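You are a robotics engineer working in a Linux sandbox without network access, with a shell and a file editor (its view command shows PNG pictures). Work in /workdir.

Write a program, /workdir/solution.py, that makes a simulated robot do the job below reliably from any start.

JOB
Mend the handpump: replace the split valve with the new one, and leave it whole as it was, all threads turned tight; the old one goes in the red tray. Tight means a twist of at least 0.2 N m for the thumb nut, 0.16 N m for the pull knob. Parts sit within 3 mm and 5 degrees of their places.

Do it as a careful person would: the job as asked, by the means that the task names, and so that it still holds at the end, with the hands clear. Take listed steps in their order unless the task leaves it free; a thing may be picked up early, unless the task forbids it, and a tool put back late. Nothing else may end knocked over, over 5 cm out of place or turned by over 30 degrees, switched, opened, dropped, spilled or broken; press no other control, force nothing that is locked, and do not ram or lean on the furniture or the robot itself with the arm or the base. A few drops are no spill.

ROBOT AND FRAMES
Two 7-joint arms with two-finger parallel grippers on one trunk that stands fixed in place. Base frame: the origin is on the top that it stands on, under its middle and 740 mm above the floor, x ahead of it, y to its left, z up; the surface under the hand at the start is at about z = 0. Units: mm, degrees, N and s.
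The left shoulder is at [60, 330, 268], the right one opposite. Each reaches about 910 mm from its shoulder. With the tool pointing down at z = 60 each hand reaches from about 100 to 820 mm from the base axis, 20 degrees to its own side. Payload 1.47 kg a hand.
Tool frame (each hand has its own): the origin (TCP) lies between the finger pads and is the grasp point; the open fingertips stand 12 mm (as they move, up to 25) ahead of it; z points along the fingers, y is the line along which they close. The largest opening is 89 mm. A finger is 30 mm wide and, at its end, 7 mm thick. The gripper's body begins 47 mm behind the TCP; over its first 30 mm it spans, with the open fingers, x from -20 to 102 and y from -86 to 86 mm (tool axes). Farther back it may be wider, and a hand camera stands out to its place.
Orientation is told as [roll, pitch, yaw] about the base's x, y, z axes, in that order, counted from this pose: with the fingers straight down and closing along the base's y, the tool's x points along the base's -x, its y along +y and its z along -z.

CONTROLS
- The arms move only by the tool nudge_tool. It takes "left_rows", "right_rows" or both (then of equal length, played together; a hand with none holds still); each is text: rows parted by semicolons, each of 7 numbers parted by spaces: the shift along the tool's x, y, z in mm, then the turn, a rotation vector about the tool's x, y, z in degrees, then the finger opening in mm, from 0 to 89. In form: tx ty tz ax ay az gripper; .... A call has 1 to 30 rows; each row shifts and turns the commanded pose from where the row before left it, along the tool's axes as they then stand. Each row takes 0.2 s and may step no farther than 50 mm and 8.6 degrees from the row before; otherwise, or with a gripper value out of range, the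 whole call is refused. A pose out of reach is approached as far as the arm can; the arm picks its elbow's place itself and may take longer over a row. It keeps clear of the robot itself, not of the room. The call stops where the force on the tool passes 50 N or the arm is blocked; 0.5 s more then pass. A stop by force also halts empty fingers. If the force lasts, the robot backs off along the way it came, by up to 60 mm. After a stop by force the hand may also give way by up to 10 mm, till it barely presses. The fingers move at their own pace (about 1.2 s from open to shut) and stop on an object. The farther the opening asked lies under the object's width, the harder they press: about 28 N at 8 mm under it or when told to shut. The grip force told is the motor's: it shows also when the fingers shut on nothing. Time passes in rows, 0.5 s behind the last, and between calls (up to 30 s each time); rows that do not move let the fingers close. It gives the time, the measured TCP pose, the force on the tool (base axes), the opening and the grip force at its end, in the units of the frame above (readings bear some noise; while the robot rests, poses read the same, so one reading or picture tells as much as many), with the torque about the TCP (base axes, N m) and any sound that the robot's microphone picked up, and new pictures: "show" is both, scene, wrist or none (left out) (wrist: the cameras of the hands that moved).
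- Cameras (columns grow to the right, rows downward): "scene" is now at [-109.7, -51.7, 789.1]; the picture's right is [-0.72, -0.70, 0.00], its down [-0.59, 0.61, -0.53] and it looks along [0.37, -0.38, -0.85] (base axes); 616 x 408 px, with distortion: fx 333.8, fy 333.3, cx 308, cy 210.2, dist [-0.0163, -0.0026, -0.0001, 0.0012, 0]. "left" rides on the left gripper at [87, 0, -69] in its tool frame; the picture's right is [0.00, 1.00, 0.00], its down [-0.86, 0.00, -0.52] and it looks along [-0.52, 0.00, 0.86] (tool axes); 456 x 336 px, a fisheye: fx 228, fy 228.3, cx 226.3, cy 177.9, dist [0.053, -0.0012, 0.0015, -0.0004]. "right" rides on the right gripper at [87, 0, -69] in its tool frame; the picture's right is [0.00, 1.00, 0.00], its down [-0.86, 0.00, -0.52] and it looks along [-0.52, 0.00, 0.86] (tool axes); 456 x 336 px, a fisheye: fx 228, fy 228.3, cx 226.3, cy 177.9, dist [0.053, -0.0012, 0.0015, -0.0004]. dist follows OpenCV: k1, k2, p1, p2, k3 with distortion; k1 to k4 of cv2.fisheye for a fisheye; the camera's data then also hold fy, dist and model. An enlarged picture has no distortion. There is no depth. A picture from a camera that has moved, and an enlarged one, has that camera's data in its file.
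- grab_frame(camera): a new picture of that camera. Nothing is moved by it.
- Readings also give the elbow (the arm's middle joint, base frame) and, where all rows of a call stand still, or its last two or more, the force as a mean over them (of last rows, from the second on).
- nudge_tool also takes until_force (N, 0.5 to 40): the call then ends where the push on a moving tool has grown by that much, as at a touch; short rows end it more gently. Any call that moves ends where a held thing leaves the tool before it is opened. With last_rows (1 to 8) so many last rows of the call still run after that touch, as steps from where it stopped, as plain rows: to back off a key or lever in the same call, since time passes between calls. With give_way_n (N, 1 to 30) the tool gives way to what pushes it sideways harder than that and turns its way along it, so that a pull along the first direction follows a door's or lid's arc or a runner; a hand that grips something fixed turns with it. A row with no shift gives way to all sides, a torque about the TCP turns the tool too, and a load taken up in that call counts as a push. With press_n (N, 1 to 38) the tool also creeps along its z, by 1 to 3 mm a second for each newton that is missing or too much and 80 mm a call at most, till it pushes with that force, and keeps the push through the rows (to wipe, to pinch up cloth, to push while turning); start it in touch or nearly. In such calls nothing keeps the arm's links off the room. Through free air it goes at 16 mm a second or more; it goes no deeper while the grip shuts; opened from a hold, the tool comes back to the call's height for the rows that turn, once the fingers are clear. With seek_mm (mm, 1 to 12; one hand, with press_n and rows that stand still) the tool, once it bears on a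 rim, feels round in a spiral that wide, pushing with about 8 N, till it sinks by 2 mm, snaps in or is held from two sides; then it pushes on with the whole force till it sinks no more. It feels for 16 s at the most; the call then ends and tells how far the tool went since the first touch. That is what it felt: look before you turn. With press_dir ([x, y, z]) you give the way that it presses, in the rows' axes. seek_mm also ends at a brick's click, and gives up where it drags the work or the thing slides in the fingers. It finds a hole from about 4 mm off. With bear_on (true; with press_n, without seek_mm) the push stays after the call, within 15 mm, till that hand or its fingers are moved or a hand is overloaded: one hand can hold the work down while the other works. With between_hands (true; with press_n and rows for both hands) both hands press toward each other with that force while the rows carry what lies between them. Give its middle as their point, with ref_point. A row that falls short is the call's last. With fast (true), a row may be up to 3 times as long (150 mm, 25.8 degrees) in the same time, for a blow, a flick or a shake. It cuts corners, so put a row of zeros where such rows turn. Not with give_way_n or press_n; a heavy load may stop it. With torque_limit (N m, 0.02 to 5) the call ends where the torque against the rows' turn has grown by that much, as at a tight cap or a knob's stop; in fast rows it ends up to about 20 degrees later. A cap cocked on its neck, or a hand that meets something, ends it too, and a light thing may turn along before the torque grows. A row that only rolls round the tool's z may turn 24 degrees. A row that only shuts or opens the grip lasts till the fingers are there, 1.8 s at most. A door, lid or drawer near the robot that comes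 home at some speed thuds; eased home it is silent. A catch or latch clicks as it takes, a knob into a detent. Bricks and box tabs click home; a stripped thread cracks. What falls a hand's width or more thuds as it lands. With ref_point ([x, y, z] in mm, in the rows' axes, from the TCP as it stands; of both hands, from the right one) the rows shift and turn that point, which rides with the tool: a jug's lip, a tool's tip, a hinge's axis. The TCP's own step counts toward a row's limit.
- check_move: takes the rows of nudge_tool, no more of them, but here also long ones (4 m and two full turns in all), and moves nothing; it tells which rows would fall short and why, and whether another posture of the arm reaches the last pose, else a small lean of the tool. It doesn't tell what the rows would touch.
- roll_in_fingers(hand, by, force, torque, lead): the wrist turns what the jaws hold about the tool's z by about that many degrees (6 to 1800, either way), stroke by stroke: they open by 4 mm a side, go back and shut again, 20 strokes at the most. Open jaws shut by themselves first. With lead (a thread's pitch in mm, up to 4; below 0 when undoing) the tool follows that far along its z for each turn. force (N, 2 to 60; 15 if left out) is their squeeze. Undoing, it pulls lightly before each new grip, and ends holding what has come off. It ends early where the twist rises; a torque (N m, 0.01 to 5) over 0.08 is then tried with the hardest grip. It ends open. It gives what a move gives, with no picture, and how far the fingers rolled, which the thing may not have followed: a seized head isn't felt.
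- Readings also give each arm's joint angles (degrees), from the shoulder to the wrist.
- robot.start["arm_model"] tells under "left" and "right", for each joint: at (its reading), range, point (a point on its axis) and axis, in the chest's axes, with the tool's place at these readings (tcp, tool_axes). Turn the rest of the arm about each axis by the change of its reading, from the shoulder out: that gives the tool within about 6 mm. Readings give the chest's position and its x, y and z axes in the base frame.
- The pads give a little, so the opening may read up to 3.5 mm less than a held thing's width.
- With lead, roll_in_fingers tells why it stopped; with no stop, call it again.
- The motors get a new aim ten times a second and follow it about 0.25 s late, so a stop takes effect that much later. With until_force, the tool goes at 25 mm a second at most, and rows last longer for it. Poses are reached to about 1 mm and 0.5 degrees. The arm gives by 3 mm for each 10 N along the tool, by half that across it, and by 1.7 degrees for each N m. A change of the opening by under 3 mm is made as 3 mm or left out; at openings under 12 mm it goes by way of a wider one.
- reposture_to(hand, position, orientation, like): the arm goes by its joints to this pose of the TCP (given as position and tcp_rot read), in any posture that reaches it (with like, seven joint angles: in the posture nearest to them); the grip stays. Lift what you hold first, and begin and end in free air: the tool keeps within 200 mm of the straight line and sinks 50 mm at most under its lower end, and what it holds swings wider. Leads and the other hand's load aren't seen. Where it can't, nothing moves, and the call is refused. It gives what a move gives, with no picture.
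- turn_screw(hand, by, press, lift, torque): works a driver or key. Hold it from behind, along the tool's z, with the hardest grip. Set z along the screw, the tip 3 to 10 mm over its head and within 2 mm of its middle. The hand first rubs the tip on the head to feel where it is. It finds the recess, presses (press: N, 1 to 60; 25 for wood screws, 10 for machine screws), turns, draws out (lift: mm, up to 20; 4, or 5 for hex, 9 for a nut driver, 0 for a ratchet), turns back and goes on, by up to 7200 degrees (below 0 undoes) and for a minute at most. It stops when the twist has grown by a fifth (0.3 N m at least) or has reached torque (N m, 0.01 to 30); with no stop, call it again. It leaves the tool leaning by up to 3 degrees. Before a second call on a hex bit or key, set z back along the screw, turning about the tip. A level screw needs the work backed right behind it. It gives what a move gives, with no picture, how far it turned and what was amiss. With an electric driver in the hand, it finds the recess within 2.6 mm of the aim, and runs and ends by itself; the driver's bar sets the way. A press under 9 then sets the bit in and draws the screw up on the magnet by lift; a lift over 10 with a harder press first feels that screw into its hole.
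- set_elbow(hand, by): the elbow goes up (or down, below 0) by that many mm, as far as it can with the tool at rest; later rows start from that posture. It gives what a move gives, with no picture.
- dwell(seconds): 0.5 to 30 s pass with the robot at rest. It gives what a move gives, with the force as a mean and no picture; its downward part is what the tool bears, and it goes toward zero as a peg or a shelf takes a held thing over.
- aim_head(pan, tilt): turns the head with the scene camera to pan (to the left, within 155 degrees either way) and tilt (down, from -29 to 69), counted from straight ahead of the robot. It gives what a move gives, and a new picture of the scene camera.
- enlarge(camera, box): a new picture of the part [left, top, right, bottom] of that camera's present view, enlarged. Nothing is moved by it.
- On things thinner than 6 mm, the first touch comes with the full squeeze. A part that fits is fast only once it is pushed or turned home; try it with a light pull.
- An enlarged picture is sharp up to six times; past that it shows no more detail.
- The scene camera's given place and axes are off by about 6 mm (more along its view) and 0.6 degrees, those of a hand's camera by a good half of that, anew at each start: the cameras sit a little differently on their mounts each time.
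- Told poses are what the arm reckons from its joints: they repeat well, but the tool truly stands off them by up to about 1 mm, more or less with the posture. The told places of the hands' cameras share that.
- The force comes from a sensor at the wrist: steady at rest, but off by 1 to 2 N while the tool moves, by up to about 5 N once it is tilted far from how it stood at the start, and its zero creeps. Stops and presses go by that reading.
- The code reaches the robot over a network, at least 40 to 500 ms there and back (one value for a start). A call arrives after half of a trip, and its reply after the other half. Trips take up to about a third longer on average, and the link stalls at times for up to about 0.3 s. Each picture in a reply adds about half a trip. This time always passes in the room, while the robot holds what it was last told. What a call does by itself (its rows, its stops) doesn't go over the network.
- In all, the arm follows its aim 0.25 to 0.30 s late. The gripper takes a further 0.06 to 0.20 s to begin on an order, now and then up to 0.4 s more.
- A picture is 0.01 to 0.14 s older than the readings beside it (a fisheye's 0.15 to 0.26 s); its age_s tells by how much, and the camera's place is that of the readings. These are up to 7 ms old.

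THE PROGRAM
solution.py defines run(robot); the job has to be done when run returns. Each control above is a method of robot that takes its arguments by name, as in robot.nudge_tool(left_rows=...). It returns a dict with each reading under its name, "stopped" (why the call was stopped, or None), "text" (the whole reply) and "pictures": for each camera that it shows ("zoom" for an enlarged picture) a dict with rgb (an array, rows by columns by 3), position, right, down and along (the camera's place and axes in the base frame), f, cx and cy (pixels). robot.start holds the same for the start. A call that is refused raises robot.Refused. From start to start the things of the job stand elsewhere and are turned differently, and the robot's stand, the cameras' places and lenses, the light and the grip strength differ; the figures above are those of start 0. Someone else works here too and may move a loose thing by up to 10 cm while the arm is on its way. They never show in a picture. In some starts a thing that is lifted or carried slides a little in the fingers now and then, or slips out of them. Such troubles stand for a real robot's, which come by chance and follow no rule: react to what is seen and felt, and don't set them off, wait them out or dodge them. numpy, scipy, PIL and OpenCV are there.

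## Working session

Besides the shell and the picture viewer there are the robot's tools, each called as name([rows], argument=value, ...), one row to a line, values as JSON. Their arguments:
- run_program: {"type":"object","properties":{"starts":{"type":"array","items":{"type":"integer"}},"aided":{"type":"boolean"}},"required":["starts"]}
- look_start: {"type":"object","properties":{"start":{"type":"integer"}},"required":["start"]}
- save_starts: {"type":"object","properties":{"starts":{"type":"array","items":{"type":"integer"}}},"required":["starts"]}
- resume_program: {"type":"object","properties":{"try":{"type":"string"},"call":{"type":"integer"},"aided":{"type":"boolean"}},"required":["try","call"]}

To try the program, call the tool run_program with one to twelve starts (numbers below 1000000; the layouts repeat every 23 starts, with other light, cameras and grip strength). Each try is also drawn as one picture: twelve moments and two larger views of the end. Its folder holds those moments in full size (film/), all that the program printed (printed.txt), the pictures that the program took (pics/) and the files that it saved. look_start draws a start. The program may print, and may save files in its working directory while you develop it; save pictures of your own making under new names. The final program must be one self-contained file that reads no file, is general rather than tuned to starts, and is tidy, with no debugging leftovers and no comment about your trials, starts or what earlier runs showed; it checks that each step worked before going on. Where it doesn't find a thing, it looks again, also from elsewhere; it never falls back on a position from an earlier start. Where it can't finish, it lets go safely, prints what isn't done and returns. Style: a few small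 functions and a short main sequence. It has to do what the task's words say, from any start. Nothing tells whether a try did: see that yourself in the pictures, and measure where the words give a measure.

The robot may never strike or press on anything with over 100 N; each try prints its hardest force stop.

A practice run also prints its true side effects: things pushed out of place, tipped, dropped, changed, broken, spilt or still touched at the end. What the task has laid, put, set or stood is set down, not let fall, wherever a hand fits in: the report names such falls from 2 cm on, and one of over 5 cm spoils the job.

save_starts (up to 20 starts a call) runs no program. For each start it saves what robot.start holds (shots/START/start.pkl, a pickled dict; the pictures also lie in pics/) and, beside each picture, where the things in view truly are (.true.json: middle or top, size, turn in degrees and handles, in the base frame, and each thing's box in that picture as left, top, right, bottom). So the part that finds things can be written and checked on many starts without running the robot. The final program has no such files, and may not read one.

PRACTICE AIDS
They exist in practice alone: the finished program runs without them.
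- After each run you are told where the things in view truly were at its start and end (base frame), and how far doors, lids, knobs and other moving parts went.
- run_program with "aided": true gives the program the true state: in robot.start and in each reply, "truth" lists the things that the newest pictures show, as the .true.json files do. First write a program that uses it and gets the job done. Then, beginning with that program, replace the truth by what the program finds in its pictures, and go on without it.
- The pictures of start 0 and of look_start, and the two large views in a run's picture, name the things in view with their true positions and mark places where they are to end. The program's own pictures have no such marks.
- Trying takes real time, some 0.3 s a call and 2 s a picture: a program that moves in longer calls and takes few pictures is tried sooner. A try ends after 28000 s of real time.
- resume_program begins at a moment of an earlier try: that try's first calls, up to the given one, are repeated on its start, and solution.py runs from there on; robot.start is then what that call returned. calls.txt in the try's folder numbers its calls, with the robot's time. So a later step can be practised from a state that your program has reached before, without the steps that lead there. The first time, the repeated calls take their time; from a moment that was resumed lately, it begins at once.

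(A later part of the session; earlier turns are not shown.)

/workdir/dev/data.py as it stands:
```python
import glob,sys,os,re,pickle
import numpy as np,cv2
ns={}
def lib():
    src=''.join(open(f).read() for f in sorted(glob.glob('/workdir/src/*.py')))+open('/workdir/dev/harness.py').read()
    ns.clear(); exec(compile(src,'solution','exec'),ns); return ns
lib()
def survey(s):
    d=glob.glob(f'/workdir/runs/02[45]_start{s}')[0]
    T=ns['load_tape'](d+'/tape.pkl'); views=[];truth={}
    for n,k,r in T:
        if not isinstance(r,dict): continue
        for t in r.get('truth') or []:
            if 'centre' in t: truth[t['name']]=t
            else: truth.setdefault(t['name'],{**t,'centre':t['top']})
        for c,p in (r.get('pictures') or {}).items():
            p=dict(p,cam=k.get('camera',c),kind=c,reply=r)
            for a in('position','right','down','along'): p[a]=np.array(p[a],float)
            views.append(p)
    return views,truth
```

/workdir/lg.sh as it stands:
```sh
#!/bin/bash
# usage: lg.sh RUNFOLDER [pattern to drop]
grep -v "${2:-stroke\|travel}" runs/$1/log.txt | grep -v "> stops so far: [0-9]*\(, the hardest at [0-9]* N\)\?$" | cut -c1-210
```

```bash
cd /workdir; cat src/d_job.py
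```

```text
# ---------------------------------------------------------------- the job

class Job:
    def __init__(self, robot):
        self.robot, self.arms = robot, [Arm(robot, side) for side in ("left", "right")]
        self.nuts, self.head, self.barrel, self.fallen, self.old_valve, self.new_valve = new_parts()
        self.pump, self.tray = Thing("pump", 60, ROD_TOP), Thing("tray", 70, 24)
        self.kept_free = Thing("berth for the head", 60, 0)
        self.views, self.false_valves, self.mount, self.bias, self.arm = [], [], np.zeros(6), np.zeros(3), None
        self.held, self.held_shift, self.held_turn = None, 0, 0

    # ---- getting about

    def route(self, goal, *beyond):
        """A level way to over the goal, as low as leaves room: straight round, or turning the hand out in front."""
        arm = self.arm
        front = [arm.facing(arm.base + (330, 0), arm.aim[2], arm.wrist_angle(pose)) for pose in (arm.aim, goal)]
        for stops in ([], front):
            way = np.vstack([arm.aim, arm.arc([*stops, at_height(goal, arm.aim[2])], 35)])
            for z in np.arange(max(arm.aim[2], goal[2]), 490, 10):
                way[:, 2] = z
                if self.bench.room(way, arm.base, self.held).min() > 14:
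                    break
            if arm.reaches([*way[:-1:len(way) // 25 + 1], way[-1], goal, *beyond]):
                return way
        return None

    def travel(self, goal):
        """Go up as far as the way needs, across, and gently down to the pose."""
        arm, way = self.arm, self.route(goal)
        require(way is not None, "the arm finds no way there")
        arm.fly([*arm.line(way[0], 30), *way[1:]])
        if apart(goal, arm.base) < 230 and goal[2] < 150:
            arm.tuck_elbow()
        elif abs(arm.joints[2]) > 25:
            arm.raise_elbow()
        require(way[0, 2] < goal[2] + 1 or not arm.feel(goal, 6, 10), "something is in the hand's way")

    def rate(self, poses, sweep=0, room=None):
        """Poses are better the more room they leave and the less they wind the wrist."""
        if room is None:
            beneath = [thing for thing in self.bench.things if apart(thing.place, poses[0]) < thing.radius]
            room = self.bench.room(poses, self.arm.base, self.held, beneath)
        wrist = abs(self.arm.wrist_angle(poses)) + sweep
        return np.minimum(room, 35) - 0.08 * wrist - 3 * np.maximum(wrist - 135, 0)

    def choose(self, poses, scores):
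        """The best of the poses that the arm can reach from above."""
        for _ in range(40):
            pose = poses[np.argmax(scores)]
            if scores.max() > -np.inf and self.route(pose) is not None:
                return pose
            scores = np.where((apart(poses, pose) < 20) & (abs(wrap(poses[:, 3] - pose[3])) < 10), -np.inf, scores)
        raise Trouble("the arm cannot reach the place")

    def hover(self, place, z, wrist=None):
        """Bring the camera over a place."""
        poses = np.array([self.arm.facing(place, z, angle) for angle in range(-120, 121, 20)])
        wish = 0 if wrist is None else abs(self.arm.wrist_angle(poses) - wrist)
        self.travel(self.choose(poses, self.rate(poses) - wish))

    # ---- looking

    def close_up(self, point, span):
        """An enlarged picture from the hand of what lies within the span round a point."""
        side = self.arm.side
        frame = self.robot.grab_frame(camera=side)["pictures"][side]
        pixels = project(frame, point + span * np.c_[heading(np.arange(0, 360, 45)), np.zeros(8)])
        box = np.clip(np.r_[pixels.min(0), pixels.max(0)], 0, frame["rgb"].shape[1::-1] * 2)
        zoom = self.robot.enlarge(camera=side, box=box.astype(int).tolist())["pictures"]["zoom"]
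        return remounted(tinted(zoom), self.mount, self.bias)

    def look_round(self):
        """Pictures of the whole table, from other places on each call. The left arm's shoulder needs room to swing out."""
        radius = 420 - len(self.views) % 30 * 4
        self.arms[1].swing_out(radius, -15)
        for arm, angles in zip(self.arms, ((-50, -20), (55, 20, -15, -50, -90))):
            for angle in angles:
                arm.swing_out(radius, angle)
                if angle in (angles[0], angles[-1]):
                    arm.raise_elbow()
                self.views.append(tinted(self.robot.grab_frame(camera=arm.side)["pictures"][arm.side]))
        self.views += [tinted(self.robot.aim_head(pan=pan, tilt=64)["pictures"]["scene"]) for pan in (55, -55, 0)]

    def rest(self, arm):
        """Swing an arm out to its side, as far as its shoulder, which bulges to its right, stays clear."""
        angles = np.linspace(bearing(arm.pose[:2] - arm.base), 90 * np.sign(arm.base[1]), 12)
        clear = self.bench.at(self.bench.to_tall, arm.base + 100 * heading(angles - 90)) > 75
        arm.swing_out(360, angles[max(np.argmin(np.r_[clear, False]) - 1, 0)])
        arm.raise_elbow()

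    def survey(self):
        """Map the table, pick the arm that has the most room, and measure the pump and the new valve with it."""
        self.look_round()
        bench = self.bench = Bench(self.views[-20:])
        self.pump.place, self.pump.yaw = bench.find(GREEN, (165, 88), range(0, 180, 5))
        self.tray.place, self.tray.yaw = bench.find(RED, (120, 96), range(0, 180, 5))
        likely = np.prod([np.exp(-(apart(bench.cells, self.pump.place) / 600) ** 2),
                          *(apart(bench.cells, place) > 40 for place in self.false_valves)], 0)
        self.new_valve.place, _ = bench.find(TAN, (52,), [0], likely)
        bench.things = [self.pump, self.tray, self.new_valve]
        bench.mark_tall([(self.pump.place, 110), (self.tray.place, 90), (self.new_valve.place, 45), ((0, 0), 100),
                         *((arm.base, 100) for arm in self.arms)])
        self.idle = max(self.arms, key=lambda arm: min(apart(thing.place, arm.base) for thing in bench.things))
        self.arm, = (arm for arm in self.arms if arm is not self.idle)
        self.rest(self.idle)
        self.measure_pump()
        if not self.finds(self.new_valve):
            self.false_valves.append(self.new_valve.place)
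            raise Trouble("the new valve is not seen")
        self.kept_free.place = np.r_[self.berth(self.head)[:2], 0]
        bench.things.append(self.kept_free)

    def measure_pump(self):
        self.mount, views = np.zeros(6), []
        for wrist in (-100, 0, 100):
            self.hover(self.pump.place, 270, wrist)
            views.append(self.close_up(self.pump.place + (0, 0, 160), 85))
        pump, self.mount = fit_pump(views, np.r_[self.pump.place[:2], self.pump.yaw])
        pump[2] = spout_side([remounted(view, self.mount) for view in views], pump)
        self.set_seats(pump)
        for part in (*self.nuts, self.head, self.barrel, self.old_valve, self.new_valve):
            self.check_grips(part)
        for part in (*self.nuts, self.head, self.barrel, self.old_valve):
            part.place = np.r_[part.seat[:2], NUT_HOME if part in self.nuts else part.seat[2]]
            part.yaw, part.untouched = pump[2], True
            self.bench.things.append(part)

    def set_seats(self, pump):
        self.pump.place, self.pump.yaw = np.r_[pump[:2], 0], pump[2]
        for part, along, z in ((self.nuts[0], ROD_SPAN, THREAD_START), (self.nuts[1], -ROD_SPAN, THREAD_START),
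                               (self.head, 0, 43), (self.barrel, 0, 28), (self.old_valve, 0, 24), (self.new_valve, 0, 24)):
            part.seat = np.r_[on_pump(pump, along), z]

    def trust_feel(self):
        """The fingers have felt where the rods stand; that corrects the pump's place and what the camera sees."""
        first, second = (nut.seat[:2] for nut in self.nuts)
        self.bias[:2] += (first + second) / 2 - self.pump.place[:2]
        self.set_seats(np.r_[(first + second) / 2, bearing(first - second)])

    def check_grips(self, part):
        """Keep those ways to hold the part in the pump that the arm reaches with room to spare, the best first."""
        sweep = np.r_[0, 0, 0, SWEEP if part in self.nuts else 0]
        poses = part.poses(part.seat, self.pump.yaw + np.array(part.grips))
        scores = self.rate(poses, sweep[3])
        good = [i for i in np.argsort(-scores) if self.route(poses[i], poses[i] + sweep, poses[i] - sweep) is not None]
        require(good, f"the arm cannot reach the {part.name}")
        part.grips = [part.grips[i] for i in good if scores[i] > scores[good[0]] - 12]

    def sights(self, part, place):
        """Look for a part at a place from close by, and note just where it is if it is there."""
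        with suppress(Trouble):
            require(self.bench.at(self.bench.to_tall, place[None]) > 15, "something tall stands there")
            if apart(place, part.seat) < 30:
                place = part.seat
                self.travel(part.poses(place + (0, 0, 70), [self.pump.yaw + part.grips[0]])[0])
            else:
                self.hover(place, place[2] + part.hold + 70)
            view = self.close_up(place + (0, 0, part.rings[0][1]), part.rings[0][0] + 22)
            found, score = find_rings(view, place, [(radius, place[2] + z) for radius, z in part.rings], 12, 0.4)
            if score > part.likeness:
                part.place = np.r_[found, place[2]]
                if part is self.new_valve:
                    part.yaw = valve_yaw(view, part.place)
                return True
        return False

    def guesses(self, part):
        """Where to look for a part: where it was, then where wider views from several sides show its like."""
        last, tried = part.place, [thing.place for thing in self.bench.things if isinstance(thing, Part) and thing is not part]
        yield last
        for wrist in (0, 100, -100):
            with suppress(Trouble):
                self.hover(last, 340, wrist)
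                view = self.close_up(np.r_[last[:2], part.rings[0][1]], 170)
                tried.append(np.r_[find_rings(view, last, part.rings, 150, 1.2, tried)[0], 0])
                yield tried[-1]

    def finds(self, part):
        return any(self.sights(part, place) for place in self.guesses(part))

    def locate(self, thing, colour, size):
        """Look for an oblong thing by its colour, round where it was, till it is seen from right above."""
        for wrist, z in ((None, 260), (None, 260), (90, 380), (None, 260), (-90, 380), (None, 260)):
            self.hover(thing.place, z, wrist)
            view = remounted(tinted(self.robot.grab_frame(camera=self.arm.side)["pictures"][self.arm.side]), self.mount)
            xs, ys = np.add.outer(thing.place[:2], np.arange(-z, z, 3.0) * 0.8)
            image = likeness(fused([view], xs, ys, 22), colour)
            place, yaw, contrast = find_patch(image, xs, ys, size, range(0, 180, 5))
            near = apart(place, thing.place) < 20
            if contrast > 0.25:
                thing.place, thing.yaw = np.r_[place, 0], yaw
                if near:
                    return
        raise Trouble(f"the {thing.name} is not seen")

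    # ---- taking and leaving parts

    def grips_it(self, part):
        return abs(self.arm.width - part.width) < 3.5

    def take(self, part):
        self.arm.jaws(part.gap + 12)
        if not part.untouched and not self.finds(part):
            require(part is self.barrel, f"the {part.name} is not seen")
            self.recover_barrel()
        part.untouched, in_pump = False, apart(part.place, part.seat) < 8
        if in_pump and part in self.nuts:
            self.unscrew(part)
        elif in_pump:
            self.grasp(part, part.poses(part.seat, [self.pump.yaw + part.grips[0]])[0], part.gap)
        else:
            self.grasp(part, self.grip_pose(part, range(0, 360, 20)), part.gap + 12)
        self.hold(part, part.seat if in_pump else part.place)
        if part is self.head:
            self.lift_head(in_pump)
        else:
            self.arm.level(self.arm.aim[2] + 15, 4)

    def grip_pose(self, part, other_yaws=()):
        """How to take a part from the table: as it goes into the pump if possible, and off its middle close to the arm's base."""
        poses = part.poses(part.place, np.r_[part.yaw + np.array(part.grips), other_yaws])
        outward = heading(bearing(part.place[:2] - self.arm.base)) * np.clip(184 - apart(part.place, self.arm.base), 0, 10)
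        poses[:, :2] += heading(poses[:, 3]) * (heading(poses[:, 3]) @ outward)[:, None]
        return self.choose(poses, self.rate(poses) - 25 * (np.arange(len(poses)) >= len(part.grips)))

    def grasp(self, part, pose, opening):
        arm = self.arm
        arm.jaws(opening)
        self.travel(pose + (0, 0, 30, 0))
        arm.centre(pose + (0, 0, 30, 0))
        arm.feel(pose, 6, 4)
        require(arm.pose[2] < pose[2] + 8, f"the fingers hit something at the {part.name}")
        arm.jaws(part.width - 10)

    def hold(self, part, place):
        """Note how the part at this place sits in the fingers."""
        require(self.grips_it(part), f"the fingers missed the {part.name}")
        self.held, self.held_turn = part, self.arm.pose[3] - part.yaw
        self.held_shift = (place[:2] - self.arm.pose[:2]) @ heading(self.arm.pose[3])

    def recover_barrel(self):
        """Find the barrel by its colour; if it lies on its side, take it round its middle and stand it up."""
        barrel, fallen = self.barrel, self.fallen
        fallen.place = barrel.place
        self.locate(fallen, BRASS, (78, 52))
        barrel.place = fallen.place
        if not self.sights(barrel, fallen.place):
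            self.grasp(fallen, self.grip_pose(fallen), 89)
            self.hold(fallen, fallen.place)
            self.park(fallen)
            require(self.finds(barrel), "the barrel does not stand up")

    def stand_up(self, pose):
        """Tip the fallen barrel till it rests steeply on the rim of one end, and let it settle."""
        arm = self.arm
        self.travel(pose + (0, 0, 50, 0))
        arm.tip(65)
        require(arm.feel(pose - (0, 0, 5, 0), 3), "the barrel does not touch down")
        self.held, self.barrel.place = None, np.r_[arm.pose[:2], 0]
        arm.jaws(89)
        arm.fly(arm.line(arm.aim + np.r_[50 * heading(pose[3]), 100, 0], 20))
        arm.tip(0)

    def lift_head(self, in_pump):
        """The head, the gasket and the guide plate come along on the plunger."""
        empty = self.arm.bears()
        self.arm.level(350 if in_pump else 185, 5)
        require(self.arm.bears() - empty > 4.5, "the head does not hang on the plunger")

    def let_go(self, z):
        part, arm = self.held, self.arm
        require(self.grips_it(part), f"the {part.name} has slipped out")
        part.place = np.r_[arm.pose[:2] + self.held_shift * heading(arm.pose[3]), z]
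        part.yaw, self.held = arm.pose[3] - self.held_turn, None
        arm.jaws(part.gap)
        arm.level(z + max(part.height, part.stalk) + 43, 15)

    def set_down(self, pose):
        self.travel(pose + (0, 0, 15, 0))
        require(self.arm.feel(pose - (0, 0, 12, 0), 4), f"the {self.held.name} does not touch down")
        self.let_go(pose[2] - self.held.hold)

    def berth(self, part):
        """A pose that stands the part on bare wood and leaves room for the work to come."""
        bench, arm = self.bench, self.arm
        spots = bench.cells[::3, ::3][bench.to_edge[::3, ::3] > min(part.radius, 35) + 22]
        clear = (abs(apart(spots, arm.base) - 410) < 195) & (apart(spots, self.idle.base) > 250) & (spots[:, 0] > 80)
        yaws = [self.pump.yaw + part.grips[0]] if part is self.head else range(0, 360, 30)
        poses = np.vstack([part.poses(spots[clear & (apart(spots, (0, 0)) > part.radius + 150)], yaw) for yaw in yaws])
        if part is self.fallen:
            behind = poses[:, :2] + 200 * heading(poses[:, 3])
            robot_gap = np.min([apart(behind, place) for place in ((0, 0), arm.base, self.idle.base)], 0)
            poses = poses[(abs(abs(arm.wrist_angle(poses)) - 90) < 20) & (robot_gap > 220)]
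        room = bench.room(poses, arm.base, part, [self.kept_free] if part is self.head else [self.barrel] if part is self.fallen else [])
        require((room > 8).any(), f"there is no room for the {part.name}")
        crowding = sum(np.maximum(part.radius + (115 if part.height > 30 else 80) - apart(poses, thing.place), 0)
                       for thing in (self.pump, self.tray, self.new_valve) if thing is not part)
        crowding += np.maximum(250 - apart(poses, arm.base), 0)
        scores = self.rate(poses, room=room) + 0.4 * np.minimum(bench.at(bench.to_edge, poses), 80) - 0.6 * crowding
        return self.choose(poses[room > 8], (scores - 0.05 * apart(poses, arm.pose))[room > 8])

    def park(self, part):
        pose = self.berth(part)
        try:
            (self.stand_up if part is self.fallen else self.set_down)(pose)
        except Trouble:
            if self.grips_it(part):
                self.bench.things.append(Thing("something in the way", 40, 30, np.r_[pose[:2], 0]))
            raise

    def discard(self, part):
        """Lay the held part in the tray, off its middle if that is easier to reach."""
        self.locate(self.tray, RED, (120, 96))
        tray = np.r_[self.tray.place[:2], self.tray.yaw]
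        spots = np.array([np.r_[on_pump(tray, along, across), 4] for along in (0, -20, 20) for across in (0, -9, 9)])
        poses = np.vstack([part.poses(spots, yaw) for yaw in range(0, 360, 20)])
        cramped = np.maximum(205 - apart(poses, self.arm.base), 0) + np.maximum(250 - apart(poses, self.idle.base), 0)
        self.set_down(self.choose(poses, self.rate(poses) - 0.5 * apart(poses, tray) - 2 * cramped))
        self.locate(self.tray, RED, (120, 96))
        require(apart(part.place, self.tray.place) < 40, f"the {part.name} is not in the tray")

    # ---- putting the pump together

    def insert(self, part, force=8):
        """Lower the held part to its seat, feeling round for it if need be."""
        arm, grips = self.arm, np.array(part.grips)
        grip = grips[np.argmin(abs(wrap(grips - self.held_turn)))]
        if part is self.new_valve:
            require(abs(wrap(grip - self.held_turn)) < 5, "the valve is held the wrong way round")
            grip = self.held_turn
        require(abs(self.held_shift) < 4, f"the {part.name} is held off its middle")
        pose, = part.poses(part.seat, [self.pump.yaw + grip])
        pose[:2] -= self.held_shift * heading(pose[3])
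        self.travel(pose + (0, 0, 20, 0))
        arm.centre(pose + (0, 0, 20, 0))
        arm.feel(pose - (0, 0, 5, 0), force)
        if arm.pose[2] > pose[2] + 3:
            arm.seek()
        require(abs(arm.pose[2] - pose[2]) < 3, f"the {part.name} does not go to its seat")
        self.let_go(part.seat[2])

    def fit_valve(self, valve):
        self.insert(valve)
        require(self.finds(valve), "the valve is not seen")
        require(apart(valve.place, valve.seat) < 2.5 and abs(wrap(valve.yaw - self.pump.yaw)) < 4.5, "the valve sits askew")

    def thread_head(self, head):
        """Hang the head over the rods by what its holes show and lower it; tells whether the rods went through."""
        arm = self.arm
        arm.level(345, 5)
        for _ in range(3):
            weight, ears = arm.bears(), arm.pose[:3] + (0, 0, EAR_TOP - head.hold)
            guess = np.r_[ears[:2], arm.pose[3] - self.held_turn]
            seen = np.mean([ear_holes(self.close_up(ears, 75), guess, ears[2]) for _ in range(2)], 0)
            self.held_turn, error = arm.pose[3] - seen[2], np.r_[head.seat[:2] - seen[:2], 0, wrap(self.pump.yaw - seen[2])]
            arm.centre(arm.pose + error)
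            if np.linalg.norm(error) < 1.2:
                break
        upper, lower = at_height(arm.pose, 310), np.r_[0.65 * arm.pose[:2] + 0.35 * head.seat[:2], 275, arm.pose[3]]
        return all(not arm.feel(goal, 3) and arm.bears() > weight - 2 for goal in (upper, lower))

    def fit_head(self, head):
        """Lower the head onto the barrel, push the plunger down upright, and try the knob's thread."""
        arm, home = self.arm, head.seat[2] + head.hold
        self.travel(np.r_[head.seat[:2], 345, self.pump.yaw + self.held_turn])
        require(any(self.thread_head(head) for _ in range(4)), "the head catches on the rods")
        arm.feel(at_height(arm.aim, home + HEAD_RISE - 5), 4)
        require(arm.pose[2] < home + HEAD_RISE + 6, "the head does not sit on the barrel")
        axis = head.seat[:2] - self.held_shift * heading(arm.pose[3])
        arm.centre(np.r_[axis, arm.pose[2:]])
        arm.feel(at_height(arm.aim, home), 12)
        require(arm.pose[2] < home + 8, "the plunger does not go down")
        unwound, tight = arm.aim.copy(), self.wind(KNOB_TWIST, 60)
        arm.play([arm.aim + (0, 0, 0, min(wrap(unwound[3] - arm.aim[3]), 8))])
        self.let_go(head.seat[2])
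        require(tight, "the knob does not get tight")

    def gauge(self, nut):
        """Feel the nut's height with the fingertips astride its rod; end with the open jaws round it."""
        arm = self.arm
        over, = nut.poses(np.r_[nut.seat[:2], THREAD_START + 18], [self.pump.yaw + nut.grips[0]])
        arm.jaws(nut.gap)
        if apart(arm.pose, over) > 5:
            self.travel(over)
        arm.centre(over)
        arm.jaws(14)
        require(arm.feel(over - (0, 0, 20, 0), 3), f"the {nut.name} is not felt on its rod")
        arm.play([arm.aim - (0, 0, 1.5, 0)] * 2)
        nut.home = nut.home or arm.pose[2]
        nut.place[2] = NUT_HOME + arm.pose[2] - nut.home
        arm.play([arm.aim + (0, 0, 5, 0)] * 2, [14, nut.gap])
        require(not arm.feel(at_height(over, nut.place[2] + nut.hold), 6, 4), f"the fingers hit something at the {nut.name}")

    def stroke(self, nut, sense, pace=20, **options):
        """Let the nut go, go back, grip it and turn it: undoing with sense 1, under a light pull; else under a light push."""
        arm = self.arm
        start, = nut.poses(np.r_[nut.seat[:2], nut.place[2]], [self.pump.yaw + nut.grips[0] - sense * SWEEP])
        back = start + np.outer(np.linspace(1, 0, 5), (0, 0, 0, wrap(arm.aim[3] - start[3])))
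        arm.play([arm.aim, arm.aim, *back, start], [arm.grip] + [nut.gap] * 6 + [nut.width - 10])
        self.feel_rod(nut)
        angles = sense * np.arange(pace, 2 * SWEEP + 1, pace)
        stopped = arm.play(start + (0, 0, 1.5 * sense, 0) + np.outer(angles, (0, 0, PITCH / 360, 1)), **options)
        self.feel_rod(nut)
        if not stopped:
            arm.aim[:3] += 0.3 * (arm.pose[:3] - GIVE * arm.force - arm.aim[:3])
        nut.place[2] = np.clip(nut.place[2] + PITCH * wrap(arm.pose[3] - start[3]) / 360, NUT_HOME - 2, THREAD_START)
        return stopped

    def feel_rod(self, nut):
        """Jaws that are shut on a nut have its rod midway between them."""
        require(self.grips_it(nut), f"the fingers missed the {nut.name}")
        across = heading(self.arm.pose[3] + 90)
        nut.seat[:2] += 0.3 * across * (across @ (self.arm.pose[:2] - nut.seat[:2]))
        nut.place[:2] = nut.seat[:2]

    def unscrew(self, nut):
        self.gauge(nut)
        for _ in range(50):
            self.stroke(nut, 1)
            loose = nut.place[2] > THREAD_START - 1.5 and self.arm.force[2] > -2
            if loose and not self.arm.feel(self.arm.aim + (0, 0, 5, 0), 5, 1):
                return
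        raise Trouble(f"the {nut.name} does not come off")

    def wind(self, twist, most):
        """Turn on clockwise in small steps; tells whether the twist rose to this much."""
        for _ in range(int(most / 2)):
            if self.arm.twist >= twist:
                break
            self.arm.play([self.arm.aim - (0, 0, 0, 2)] * 2)
        return self.arm.twist >= twist

    def start_nut(self, nut):
        """Screw the nut on till it stands just over the guide plate, which one nut alone would tip."""
        self.insert(nut, 4)
        for _ in range(5):
            self.gauge(nut)
            if nut.place[2] < NUT_HOME + 0.8:
                return
            for _ in range(int(min(nut.place[2] - NUT_HOME - 0.3, 6) / (PITCH * 2 * SWEEP / 360))):
                require(not (self.stroke(nut, -1, torque_limit=0.25) and self.wind(0.2, 8)), f"the {nut.name} binds")
        raise Trouble(f"the {nut.name} does not run down")

    def tighten(self, nut, twist):
        self.gauge(nut)
        tight = any(self.stroke(nut, -1, 4, torque_limit=0.8 * twist + 0.04) and self.wind(twist, 8) for _ in range(20))
        self.arm.jaws(nut.gap)
        require(tight and abs(nut.place[2] - NUT_HOME) < 2.5, f"the {nut.name} does not get tight in its place")

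    # ---- steps and their upsets

    def shift(self, part, put):
        if self.held and (self.held is not part or put not in (self.park, self.discard)):
            self.park(self.held)
        if not self.held:
            self.take(part)
        put(part)

    def take_stock(self):
        """After an upset: a part that has left the fingers is to be looked for below them."""
        part, arm = self.held, self.arm
        if part and not self.grips_it(part):
            part = self.barrel if part is self.fallen else part
            over_seat = apart(arm.pose, part.seat) < 8
            part.place, self.held = np.r_[arm.pose[:2], part.seat[2] * over_seat], None
        if arm and not self.held and arm.grip < arm.width + 2:
            arm.jaws(min(arm.width + 10, 89))
            arm.level(arm.aim[2] + 50, 10)
        if arm and arm.pitch:
            arm.level(200, 10)
            arm.tip(0)

    def manage(self, name, step, *args):
        """Do a step, in up to eight tries."""
        for _ in range(8):
            try:
                self.take_stock()
                step(*args)
                return True
            except (Trouble, self.robot.Refused) as trouble:
                print(f"{name}: {trouble}")
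        return False

    def withdraw(self):
        if self.held:
            self.park(self.held)
        if self.arm:
            self.travel(self.arm.facing(self.arm.pose, 430, 0))

    def lower_here(self):
        """The last resort: lower what is held till it rests on something, and let it go."""
        if self.held:
            self.arm.feel(at_height(self.arm.aim, self.held.hold - 5), 4, 4)
            self.let_go(self.arm.pose[2] - self.held.hold)


def run(robot):
    job = Job(robot)
    first, second = job.nuts
    steps = [("find the pump, the new valve and the tray", job.survey),
             ("take off the first nut", job.shift, first, job.park),
             ("take off the second nut", job.shift, second, job.park),
             ("note where the rods were felt", job.trust_feel),
             ("lift off the head", job.shift, job.head, job.park),
             ("lift out the barrel", job.shift, job.barrel, job.park),
             ("put the split valve in the tray", job.shift, job.old_valve, job.discard),
             ("put in the new valve", job.shift, job.new_valve, job.fit_valve),
             ("put back the barrel", job.shift, job.barrel, job.insert),
             ("put back the head", job.shift, job.head, job.fit_head),
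             ("run down the second nut", job.shift, second, job.start_nut),
             ("run down the first nut", job.shift, first, job.start_nut),
             ("make the first nut snug", job.tighten, first, 0.12),
             ("tighten the second nut", job.tighten, second, NUT_TWIST),
             ("tighten the first nut", job.tighten, first, NUT_TWIST),
             ("try the second nut again", job.tighten, second, NUT_TWIST)]
    while steps and job.manage(*steps[0]):
        steps.pop(0)
    if not job.manage("clear the hand", job.withdraw):
        job.manage("let go", job.lower_here)
    print("Not done: " + "; ".join(name for name, *_ in steps) if steps else "The pump is mended.")
```

```bash
cd /workdir; ./lg.sh 037_start35 | tail -120; ls runs/037_start35 runs/037_start35/pics | tail -60
```

```text
 620.2 #450   bears 8.0
 620.2 #450 took head [ 180.2   29.4  350.5 -179.5] w 39.1 shift 0.61 F [-0.  -0.8 -8. ]
 638.1 #457   feel 153.0 4 True 166.2 F [-0.3 -0.5 -7.4]
 638.1 #457 let go head [ 299.9 -260.6  166.2 -180. ] dz 1.2 w 39.1 F [-0.3 -0.5 -7.4] phi -16
 666.8 #472 took barrel [ 180.1   29.9  119.2 -123. ] w 52.0 shift 0.25 F [ 0.  -0.8 -2.2]
 683.3 #478   feel 64.0 4 True 75.8 F [ 0.4 -0.9 -1.2]
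 683.3 #478 let go barrel [ 263.3  184.2   75.8 -120. ] dz -0.2 w 52.0 F [ 0.4 -0.9 -1.2] phi -8
 712.0 #494 took split valve [ 180.2   29.8   74.2 -122.9] w 15.6 shift -0.06 F [-0.2 -0.2 -0.7]
 716.5 #498 patch tray [ 118.  -190.3    0. ] 75 [([120.0, -191.0, 12.0], 76.0, 0)]
 720.1 #502  tuck [ 88. -68. -13. 157. -12.  91.   2.]
 733.9 #505   feel 27.0 4 True 38.5 F [-0.4 -1.   0.9]
 733.9 #505 let go split valve [ 132.2 -172.3   38.5  -99.9] dz -0.5 w 15.6 F [-0.4 -1.   0.9] phi 15
 742.2 #512 patch tray [ 118.1 -190.     0. ] 75 [([120.0, -191.0, 12.0], 76.0, 0)]
 751.9 #519  tuck [109. -54.  -4. 144.  -3.  90.  64.]
 760.9 #522    rings 3 12 [  13.1 -121.7] [1.01 0.48] 0.79
 760.9 #522 locate new valve [  13.1 -121.7    0. ] err [ 0.08 -0.73] yaw -3 -3.0 tilt 0
 765.6 #527  tuck [120. -49. -23. 175. -21.  54.  88.]
 775.2 #532 took new valve [  12.9 -121.    50.2 -150.2] w 15.6 shift -0.18 F [-0.1 -0.5 -0.6]
 794.4 #539   feel 54.0 8 True 58.6 F [-0.4 -0.8  0.5]
 794.4 #539 let go new valve [179.7  30.4  58.6 122.9] dz -0.4 w 15.6 F [-0.4 -0.8  0.5] phi -129
 807.9 #547    rings 3 12 [180.2  29.3] [ 0.16 -0.68] 0.79
 807.9 #547 locate new valve [180.2  29.3  24. ] err [ 0.24 -0.66] yaw -90 -90.0 tilt 0
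 820.6 #557    rings 2 12 [263.5 183.9] [ 0.36 -0.04] 0.89
 820.6 #557 locate barrel [263.5 183.9   0. ] err [ 0.54 -0.06] yaw -87 -87.0 tilt 0
 835.1 #567 took barrel [ 264.   183.6   91.2 -120. ] w 52.0 shift -0.34 F [-0.1 -0.4 -2.3]
 854.4 #575   feel 99.0 8 True 103.6 F [-0.2 -0.7 -2. ]
 854.4 #575 let go barrel [ 180.1   30.   103.6 -122.8] dz -0.4 w 52.0 F [-0.2 -0.7 -2. ] phi -14
 868.6 #586    rings 3 12 [ 300.9 -259.3] [1.66 1.28] 0.44
 868.6 #586 locate head [ 300.9 -259.3    0. ] err [-0.05 -0.32] yaw -91 -90.0 tilt 2
 883.1 #597   bears -0.94
 886.2 #599   bears 7.5
 886.2 #599 took head [ 300.6 -259.5  185.2  179.6] w 39.1 shift -0.05 F [-0.3 -0.9 -7.5]
 895.8 #605   bears 7.5
 895.8 #607    rings 1 11 [169.6  91.5] [-10.9   9.4] 0.87
 895.8 #607    rings 1 11 [185.2 -21. ] [4.8 0.9] 0.59
 895.8 #607 !! thread_head the holes in the head's ears are not seen
 912.6 #613   feel 153.0 4 True 166.6 F [-0.1 -0.5 -7.8]
 912.6 #613 let go head [ 300.1 -259.9  166.6 -179.9] dz 1.6 w 39.6 F [-0.1 -0.5 -7.8] phi -16
 919.6 #621    rings 3 12 [ 302.  -259.8] [1.81 0.13] 0.43
 919.6 #621 locate head [ 302.  -259.8    0. ] err [-0.04  0.23] yaw -90 -90.0 tilt 2
 935.0 #633   bears -1.09
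 938.1 #635   bears 7.4
 938.1 #635 took head [ 301.6 -259.6  185.1 -179.8] w 39.1 shift -0.36 F [-0.  -0.7 -7.4]
 948.2 #641   bears 7.5
 948.2 #643    rings 1 11 [170.2  92.7] [-10.5  10.9] 0.84
 948.2 #643    rings 1 11 [170.2 -31.5] [-10.4  -9.3] 0.89
 948.2 #643 !! thread_head the holes in the head's ears are not seen
 965.2 #649   feel 153.0 4 True 166.3 F [-0.3 -0.7 -6.9]
 965.2 #649 let go head [ 300.3 -259.8  166.3 -179.8] dz 1.3 w 39.6 F [-0.3 -0.7 -6.9] phi -16
 972.4 #657    rings 3 12 [ 302.7 -259.4] [2.   0.41] 0.44
 972.4 #657 locate head [ 302.7 -259.4    0. ] err [-0.34 -0.39] yaw -90 -90.0 tilt 2
 985.6 #666   bears -0.91
 988.7 #668   bears 7.8
 988.7 #668 took head [ 302.9 -259.7  185.2  180. ] w 39.1 shift 0.34 F [-0.3 -0.8 -7.8]
 997.2 #673   bears 7.4
 997.2 #675    rings 1 11 [185.5  81.4] [ 5.4 -0.4] 0.74
 997.2 #675    rings 1 11 [183.8 -21.9] [3.7 0.3] 0.61
 997.2 #677    rings 1 11 [185.5  81.4] [ 5.4 -0.4] 0.74
 997.2 #677    rings 1 11 [183.8 -21.9] [3.7 0.3] 0.61
1002.8 #682   bears 7.5
1002.8 #684    rings 1 11 [180.8  82.9] [4.5 0.5] 0.72
1002.8 #684    rings 1 11 [165.5 -32.1] [-10.9 -10.5] 0.64
1002.8 #684 !! thread_head the holes in the head's ears are not seen
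1019.5 #690   feel 153.0 4 True 165.9 F [-0.3 -0.7 -7.1]
1019.5 #690 let go head [ 300.9 -260.5  165.9 -179.8] dz 0.9 w 39.1 F [-0.3 -0.7 -7.1] phi -16
1026.3 #698    rings 3 12 [ 301.9 -260.2] [1.31 0.34] 0.43
1026.3 #698 locate head [ 301.9 -260.2    0. ] err [-1.13 -0.16] yaw -91 -89.0 tilt 2
1039.2 #707   bears -1.25
1042.3 #709   bears 8.0
1042.3 #709 took head [ 301.6 -260.2  184.9  179.3] w 39.1 shift -0.07 F [-0.  -0.6 -8. ]
1051.2 #714   bears 7.2
1051.2 #716    rings 1 11 [168.5  90.2] [-10.9   8.6] 0.86
1051.2 #716    rings 1 11 [187.1 -22.5] [ 7.3 -0.1] 0.59
1051.2 #716 !! thread_head the holes in the head's ears are not seen
1068.0 #722   feel 153.0 4 True 165.9 F [-0.4 -0.7 -7.5]
1068.0 #722 let go head [ 300.  -260.3  165.9 -179.8] dz 0.9 w 39.1 F [-0.4 -0.7 -7.5] phi -16
1074.8 #730    rings 3 12 [ 302.1 -260.4] [ 2.  -0.1] 0.44
1074.8 #730 locate head [ 302.1 -260.4    0. ] err [ 0.11 -0.42] yaw -90 -88.0 tilt 2
1090.0 #742   bears -1.26
1093.1 #744   bears 7.6
1093.1 #744 took head [ 302.3 -260.6  185.  -179.9] w 39.1 shift 0.39 F [-0.4 -0.5 -7.6]
1102.0 #749   bears 7.2
1102.0 #751    rings 1 11 [185.9  82. ] [ 5.3 -0.3] 0.76
1102.0 #751    rings 1 11 [170.  -32.6] [-10.9 -10.9] 0.67
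1102.0 #751 !! thread_head the holes in the head's ears are not seen
1119.8 #758   feel 153.0 4 True 165.9 F [-0.3 -0.9 -6.9]
1119.8 #758 let go head [ 407.8 -164.3  165.9 -179.8] dz 0.9 w 39.1 F [-0.3 -0.9 -6.9] phi -25
1127.0 #766    rings 3 12 [ 409.3 -163.8] [1.9 0.5] 0.43
1127.0 #766 locate head [ 409.3 -163.8    0. ] err [-0.69  0.2 ] yaw -90 -88.0 tilt 1
1140.2 #775   bears -1.01
1143.3 #777   bears 7.5
1143.3 #777 took head [ 409.2 -164.2  184.9 -179.4] w 39.1 shift -0.31 F [-0.4 -0.6 -7.5]
1151.5 #782   bears 7.6
1151.5 #784    rings 1 11 [186.6  81.8] [ 6.5 -0.3] 0.74
1151.5 #784    rings 1 11 [170.5 -32.8] [ -9.8 -10.9] 0.63
1151.5 #784 !! thread_head the holes in the head's ears are not seen
1168.5 #790   feel 153.0 4 True 166.0 F [ 0.1 -1.  -6.8]
1168.5 #790 let go head [ 299.8 -260.3  166.  -179.9] dz 1.0 w 39.1 F [ 0.1 -1.  -6.8] phi -16
1175.5 #798    rings 3 12 [ 301.5 -260.1] [1.42 0.18] 0.43
1175.5 #798 locate head [ 301.5 -260.1    0. ] err [-0.47 -0.12] yaw -90 -89.0 tilt 2
1191.0 #810   bears -1.44
1194.2 #812   bears 8.1
1194.2 #812 took head [ 300.9 -260.9  184.6 -179.8] w 39.1 shift 0.17 F [-0.4 -0.8 -8.1]
1202.6 #817   bears 7.8
1202.6 #819    rings 1 11 [185.   82.9] [5.  0.9] 0.76
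1202.6 #819    rings 1 11 [169.4 -32.2] [-10.9 -10.2] 0.8
1202.6 #819 !! thread_head the holes in the head's ears are not seen
1219.6 #825   feel 153.0 4 True 165.6 F [-0.1 -0.4 -7.5]
1219.6 #825 let go head [ 299.5 -261.   165.6 -179.8] dz 0.6 w 39.1 F [-0.1 -0.4 -7.5] phi -16
1226.3 #833    rings 3 12 [ 302.1 -260.7] [2.8 0.3] 0.45
1226.3 #833 locate head [ 302.1 -260.7    0. ] err [0.15 0.26] yaw -90 -89.0 tilt 1
1240.9 #844   bears -1.15
1244.1 #846   bears 7.9
1244.1 #846 took head [ 301.6 -260.6  184.2  179.4] w 39.1 shift -0.05 F [-0.2 -1.3 -7.9]
1252.9 #851   bears 7.6
1252.9 #853    rings 1 11 [184.8  83. ] [4.8 1.8] 0.78
1252.9 #853    rings 1 11 [169.6 -32.1] [-10.9  -9.3] 0.76
1252.9 #853 !! thread_head the holes in the head's ears are not seen
1270.9 #860   feel 153.0 4 True 165.5 F [ 0.  -0.5 -7.2]
1270.9 #860 let go head [ 299.9 -259.5  165.5 -179.6] dz 0.5 w 39.1 F [ 0.  -0.5 -7.2] phi -16
694_right.json
694_right.png
695_zoom.json
695_zoom.png
708_right.json
708_right.png
709_zoom.json
709_zoom.png
727_right.json
727_right.png
728_zoom.json
728_zoom.png
729_right.json
729_right.png
730_zoom.json
730_zoom.png
736_right.json
736_right.png
737_zoom.json
737_zoom.png
750_right.json
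750_right.png
751_zoom.json
751_zoom.png
769_right.json
769_right.png
770_zoom.json
770_zoom.png
783_right.json
783_right.png
784_zoom.json
784_zoom.png
804_right.json
804_right.png
805_zoom.json
805_zoom.png
820_right.json
820_right.png
821_zoom.json
821_zoom.png
838_right.json
838_right.png
839_zoom.json
839_zoom.png
853_right.json
853_right.png
854_zoom.json
854_zoom.png
874_right.json
874_right.png
875_zoom.json
875_zoom.png
889_right.json
889_right.png
890_zoom.json
890_zoom.png
909_right.json
909_right.png
910_zoom.json
910_zoom.png
```

```bash
cd /workdir; cat dev/log.py dev/harness.py dev/pic.py dev/tp.py; cat dev/x2.py
```

```text
# ---- development logging
REPLAY=None
_run=run
TAPE=None
def _truth(name):
    key={'first':'thumb nut','secon':'thumb nut','head':'pull knob','barre':'pump barrel','split':'split valve','new v':'new valve'}[name[:5]]
    return [t for t in getattr(TAPE,'last_truth',[]) if t['name']==key]
def _p(*a):
    print('%6.1f #%d'%(TAPE.t,len(TAPE.log)-1),*[np.round(x,2 if np.abs(x).max()<2 else 1) if isinstance(x,(np.ndarray,float)) else x for x in a],file=LOG,flush=True)
def _hook(cls,name,after):
    f=getattr(cls,name)
    def g(self,*a,**k):
        try: r=f(self,*a,**k)
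        except Trouble as e:
            _p('!!',name,e); raise
        after(self,r,*a,**k); return r
    setattr(cls,name,g)
_fr=find_rings
LAST={}
def find_rings(view,guess,rings,reach,cell,taken=()):
    r=_fr(view,guess,rings,reach,cell,taken); LAST['r']=r
    if reach>8 and reach!=18: _p('   rings',len(rings),reach,r[0],r[0]-guess[:2],round(float(r[1]),2))
    return r
def _loc(s,r,part,*a):
    if not r: return _p('not seen',part.name,a[0])
    ts=[t for t in _truth(part.name) if 'centre' in t]
    if ts:
        t=min(ts,key=lambda t:apart(t['centre'],part.place)); _p('locate',part.name,part.place,'err',part.place[:2]-t['centre'][:2],'yaw',round(wrap(part.yaw)),t['yaw'],'tilt',t['tilt'])
    else: _p('locate',part.name,part.place)
_hook(Job,'sights',_loc)
_hook(Job,'measure_pump',lambda s,r:_p('pump',s.arm.side,s.pump.place,float(s.pump.yaw),'mount',s.mount,[p.grips for p in(*s.nuts,s.head,s.barrel)]))
_hook(Job,'measure_pump',lambda s,r:s.robot.aim_head(pan=float(bearing(s.pump.place[:2]+(110,0))),tilt=62))
_hook(Job,'trust_feel',lambda s,r:_p('felt',s.pump.place,float(s.pump.yaw),s.bias))
_hook(Job,'rest',lambda s,r,a:_p('rest',a.side,a.pose))
_hook(Job,'locate',lambda s,r,t,*a:_p('patch',t.name,t.place,t.yaw,[(x['centre'],x['yaw'],x.get('tilt')) for x in getattr(TAPE,'last_truth',[]) if x['name']==('red tray' if t is s.tray else 'pump barrel') and 'centre' in x]))
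_hook(Job,'stand_up',lambda s,r,p:_p('stood up',p))
_hook(Arm,'tip',lambda s,r,p:_p(' tip',p,s.pose,s.lean,'J',np.round(s.joints)))
_hook(Arm,'tuck_elbow',lambda s,r:_p(' tuck',np.round(s.joints)))
_hook(Job,'take',lambda s,r,p:_p('took',p.name,s.arm.pose,'w',s.arm.width,'shift',float(s.held_shift),'F',s.arm.force))
_lg=Job.let_go
def _let(s,z):
    _p('let go',s.held.name,s.arm.pose,'dz',float(s.arm.pose[2]-z-s.held.hold),'w',s.arm.width,'F',s.arm.force,'phi',round(s.arm.wrist_angle(s.arm.pose))); _lg(s,z)
Job.let_go=_let
_hook(Job,'stroke',lambda s,r,n,sense,*a,**k:_p('  stroke',sense,float(n.place[2]),'yaw',round(wrap(s.arm.pose[3]-s.pump.yaw-n.grips[0])),'F',s.arm.force,'T',float(s.arm.twist),'w',s.arm.width,'STOP' if r else ''))
_hook(Job,'gauge',lambda s,r,n:_p(' gauge',n.name,round(float(n.place[2]-NUT_HOME),2),float(n.home)))
_hook(Job,'thread_head',lambda s,r,n:_p(' thread_head',r,s.arm.pose[:2]-n.seat[:2]))
_hook(Job,'wind',lambda s,r,*a:_p(' wind',a,r,float(s.arm.twist),float(s.arm.pose[3])))
_hook(Job,'travel',lambda s,r,g,*a:_p(' travel',g,'J',np.round(s.arm.joints)))
_hook(Arm,'feel',lambda s,r,g,f,*a:_p('  feel',float(g[2]),f,r,float(s.pose[2]),'F',s.force) if r or f<6 else 0)
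_hook(Arm,'bears',lambda s,r:_p('  bears',float(r)))
_hook(Arm,'seek',lambda s,r:_p(' SEEK',s.pose))
_note=Arm.note
def _n(s,r):
    x=[l for l in r.get('text','').split('\n') if l and not l.startswith(('t:','left_','right_','chest','head pan','left joints','right joints','stops so far')) and 'the torque grew' not in l and 'the force on the tool changed' not in l and not l.endswith('can: row 1')]
    if x and TAPE and len(TAPE.log)>1: _p('   >',' / '.join(x)[:260])
    return _note(s,r)
Arm.note=_n
def run(robot):
    global TAPE,LOG
    LOG=open('log.txt','w'); TAPE=Tape(robot,REPLAY); T=time.time()
    _run(TAPE); print('sim',round(TAPE.t),'real',round(time.time()-T),'calls',len(TAPE.log))


# ==== development harness ====
import pickle, time, os
class Tape:
    """records every call; can replay the first N calls of an earlier tape"""
    def __init__(s, robot, replay=None):
        s._r=robot; s.log=[]; s.old=[]; s.truth={}; s.t=0
        s.Refused=getattr(robot,'Refused',Exception)
        if replay:
            path,n=replay
            s.old=load_tape(path); s.old=s.old if n is None else s.old[:n+1]
            s.start=s.old[0][2]
        else: s.start=dict(robot.start)
        s.f=open('tape.pkl','wb') if robot is not None else None
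        s._keep('start',{},s.start)
    def _keep(s,name,k,r):
        s.log.append(name)
        if isinstance(r,dict):
            s.t=r.get('t',s.t)
            if r.get('truth') is not None: s.last_truth=r['truth']
        if s.f:
            if isinstance(r,dict) and r.get('pictures'):
                r=dict(r); r['pictures']={c:{**p,'rgb':cv2.imencode('.png',p['rgb'])[1].tobytes()} for c,p in r['pictures'].items()}
            pickle.dump((name,k,r),s.f); s.f.flush()
    def __getattr__(s,name):
        def call(**k):
            i=len(s.log)
            if i<len(s.old):
                n,k0,r=s.old[i]
                if n!=name: raise SystemError(f'replay differs at call {i}: {n} vs {name}')
            else:
                if s._r is None: raise EOFError('tape ended')
                try: r=getattr(s._r,name)(**k)
                except s._r.Refused as e: r='refused:'+str(e)
            s._keep(name,k,r)
            if isinstance(r,str): raise s.Refused(r)
            return r
        return call
def load_tape(path):
    out=[]
    with open(path,'rb') as f:
        while True:
            try: n,k,r=pickle.load(f)
            except EOFError: return out
            if isinstance(r,dict) and r.get('pictures'):
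                for p in r['pictures'].values(): p['rgb']=cv2.imdecode(np.frombuffer(p['rgb'],np.uint8),1)
            out.append((n,k,r))
import sys; sys.path.insert(0,'/workdir/dev')
from data import *
# usage: pic.py COLS SIZE run:call[,call] ...
cols,size=int(sys.argv[1]),int(sys.argv[2]); ims=[]
for a in sys.argv[3:]:
    d,idx=a.split(':'); T=ns['load_tape']('/workdir/runs/'+d+'/tape.pkl')
    for i in idx.split(','):
        p=list(T[int(i)][2]['pictures'].values())[0]['rgb']; k=size/max(p.shape[:2])
        im=np.zeros((size,size,3),np.uint8); q=cv2.resize(p,None,fx=k,fy=k)[:size,:size]; im[:q.shape[0],:q.shape[1]]=q
        ims.append(cv2.putText(im,d[9:]+':'+i,(3,16),0,.55,(255,255,0),1))
while len(ims)%cols: ims.append(ims[0]*0)
cv2.imwrite('/workdir/view/a.png',np.vstack([np.hstack(ims[i:i+cols]) for i in range(0,len(ims),cols)])[...,::-1])
import sys,glob; sys.path.insert(0,'/workdir/dev')
from data import *
d=glob.glob('/workdir/runs/'+sys.argv[1])[0]; a,b=int(sys.argv[2]),int(sys.argv[3]); side=sys.argv[4] if len(sys.argv)>4 else 'right'
for i,(n,k,r) in enumerate(ns['load_tape'](d+'/tape.pkl')):
    if a<=i<=b:
        if isinstance(r,dict) and side+'_position' in r:
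            rows=k.get(side+'_rows','')
            print(i,n[:5],len(rows.split(';')),{x:y for x,y in k.items() if 'rows' not in x},r['t'],r[side+'_position'],r[side+'_tcp_rot'],'F',r[side+'_contact_force'],'T',r[side+'_ft_torque'][2],'w',r[side+'_width'],(r['stopped'] or '')[:70])
        else: print(i,n,str(r.get('text') if isinstance(r,dict) else r)[:200].replace('\n',' '))
def restore(robot,folder,side,pump,mount,places):
    """a Job as it was in an earlier try"""
    job=Job(robot); T=load_tape('/workdir/runs/'+folder+'/tape.pkl')
    job.views=[tinted(list(r['pictures'].values())[0]) for n,k,r in T[:40] if n in('grab_frame','aim_head')][:10]
    job.look_round=lambda:0; job.rest=lambda a:0; job.finds=lambda p:1
    def mp():
        job.mount=np.array(mount); job.set_seats(np.array(pump))
        for part in (*job.nuts,job.head,job.barrel,job.old_valve,job.new_valve): job.check_grips(part)
        for part in (*job.nuts,job.head,job.barrel,job.old_valve):
            part.place=part.seat.copy(); part.yaw=pump[2]; part.untouched=True; job.bench.things.append(part)
    job.measure_pump=mp; job.survey(); del job.finds
    for part,p in zip((*job.nuts,job.head),places): part.place=np.r_[p,0.]; part.untouched=False
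    job.kept_free.place=job.head.place
    return job
def drop(job,h,v=0):
    arm=job.arm; pose=job.berth(job.barrel); job.travel(pose+(0,0,h,0))
    d=np.r_[v*heading(pose[3]),0,0]
    arm.play([arm.aim+d*k for k in (1,2,3,3)],[41.5,62,62,62]); arm.jaws(41.5)
    r=TAPE.aim_head(pan=-25,tilt=60); _p('DROPPED',[(t['centre'],t['tilt'],t['yaw']) for t in _truth('barrel') if 'centre' in t])
def _run(robot):
    job=restore(robot,'028_start23','right',[176.7,-205.1,-45.],[2.7,.6,-.2,-.1,.2,.1],[(528.9,-320.4),(564.6,-151.9),(446,-209)])
    b=job.barrel
    print(job.manage('take',job.take,b))
    for h,v in ((40,8),(60,12),(40,15)):
        drop(job,h,v)
        print(job.manage('take again',job.shift,b,lambda p:0))
    print(job.manage('insert',job.shift,b,job.insert))
```

```bash
cd /workdir; python dev/pic.py 3 500 037_start35:607,643,675,684,716,751
```

```text
(no output)
```

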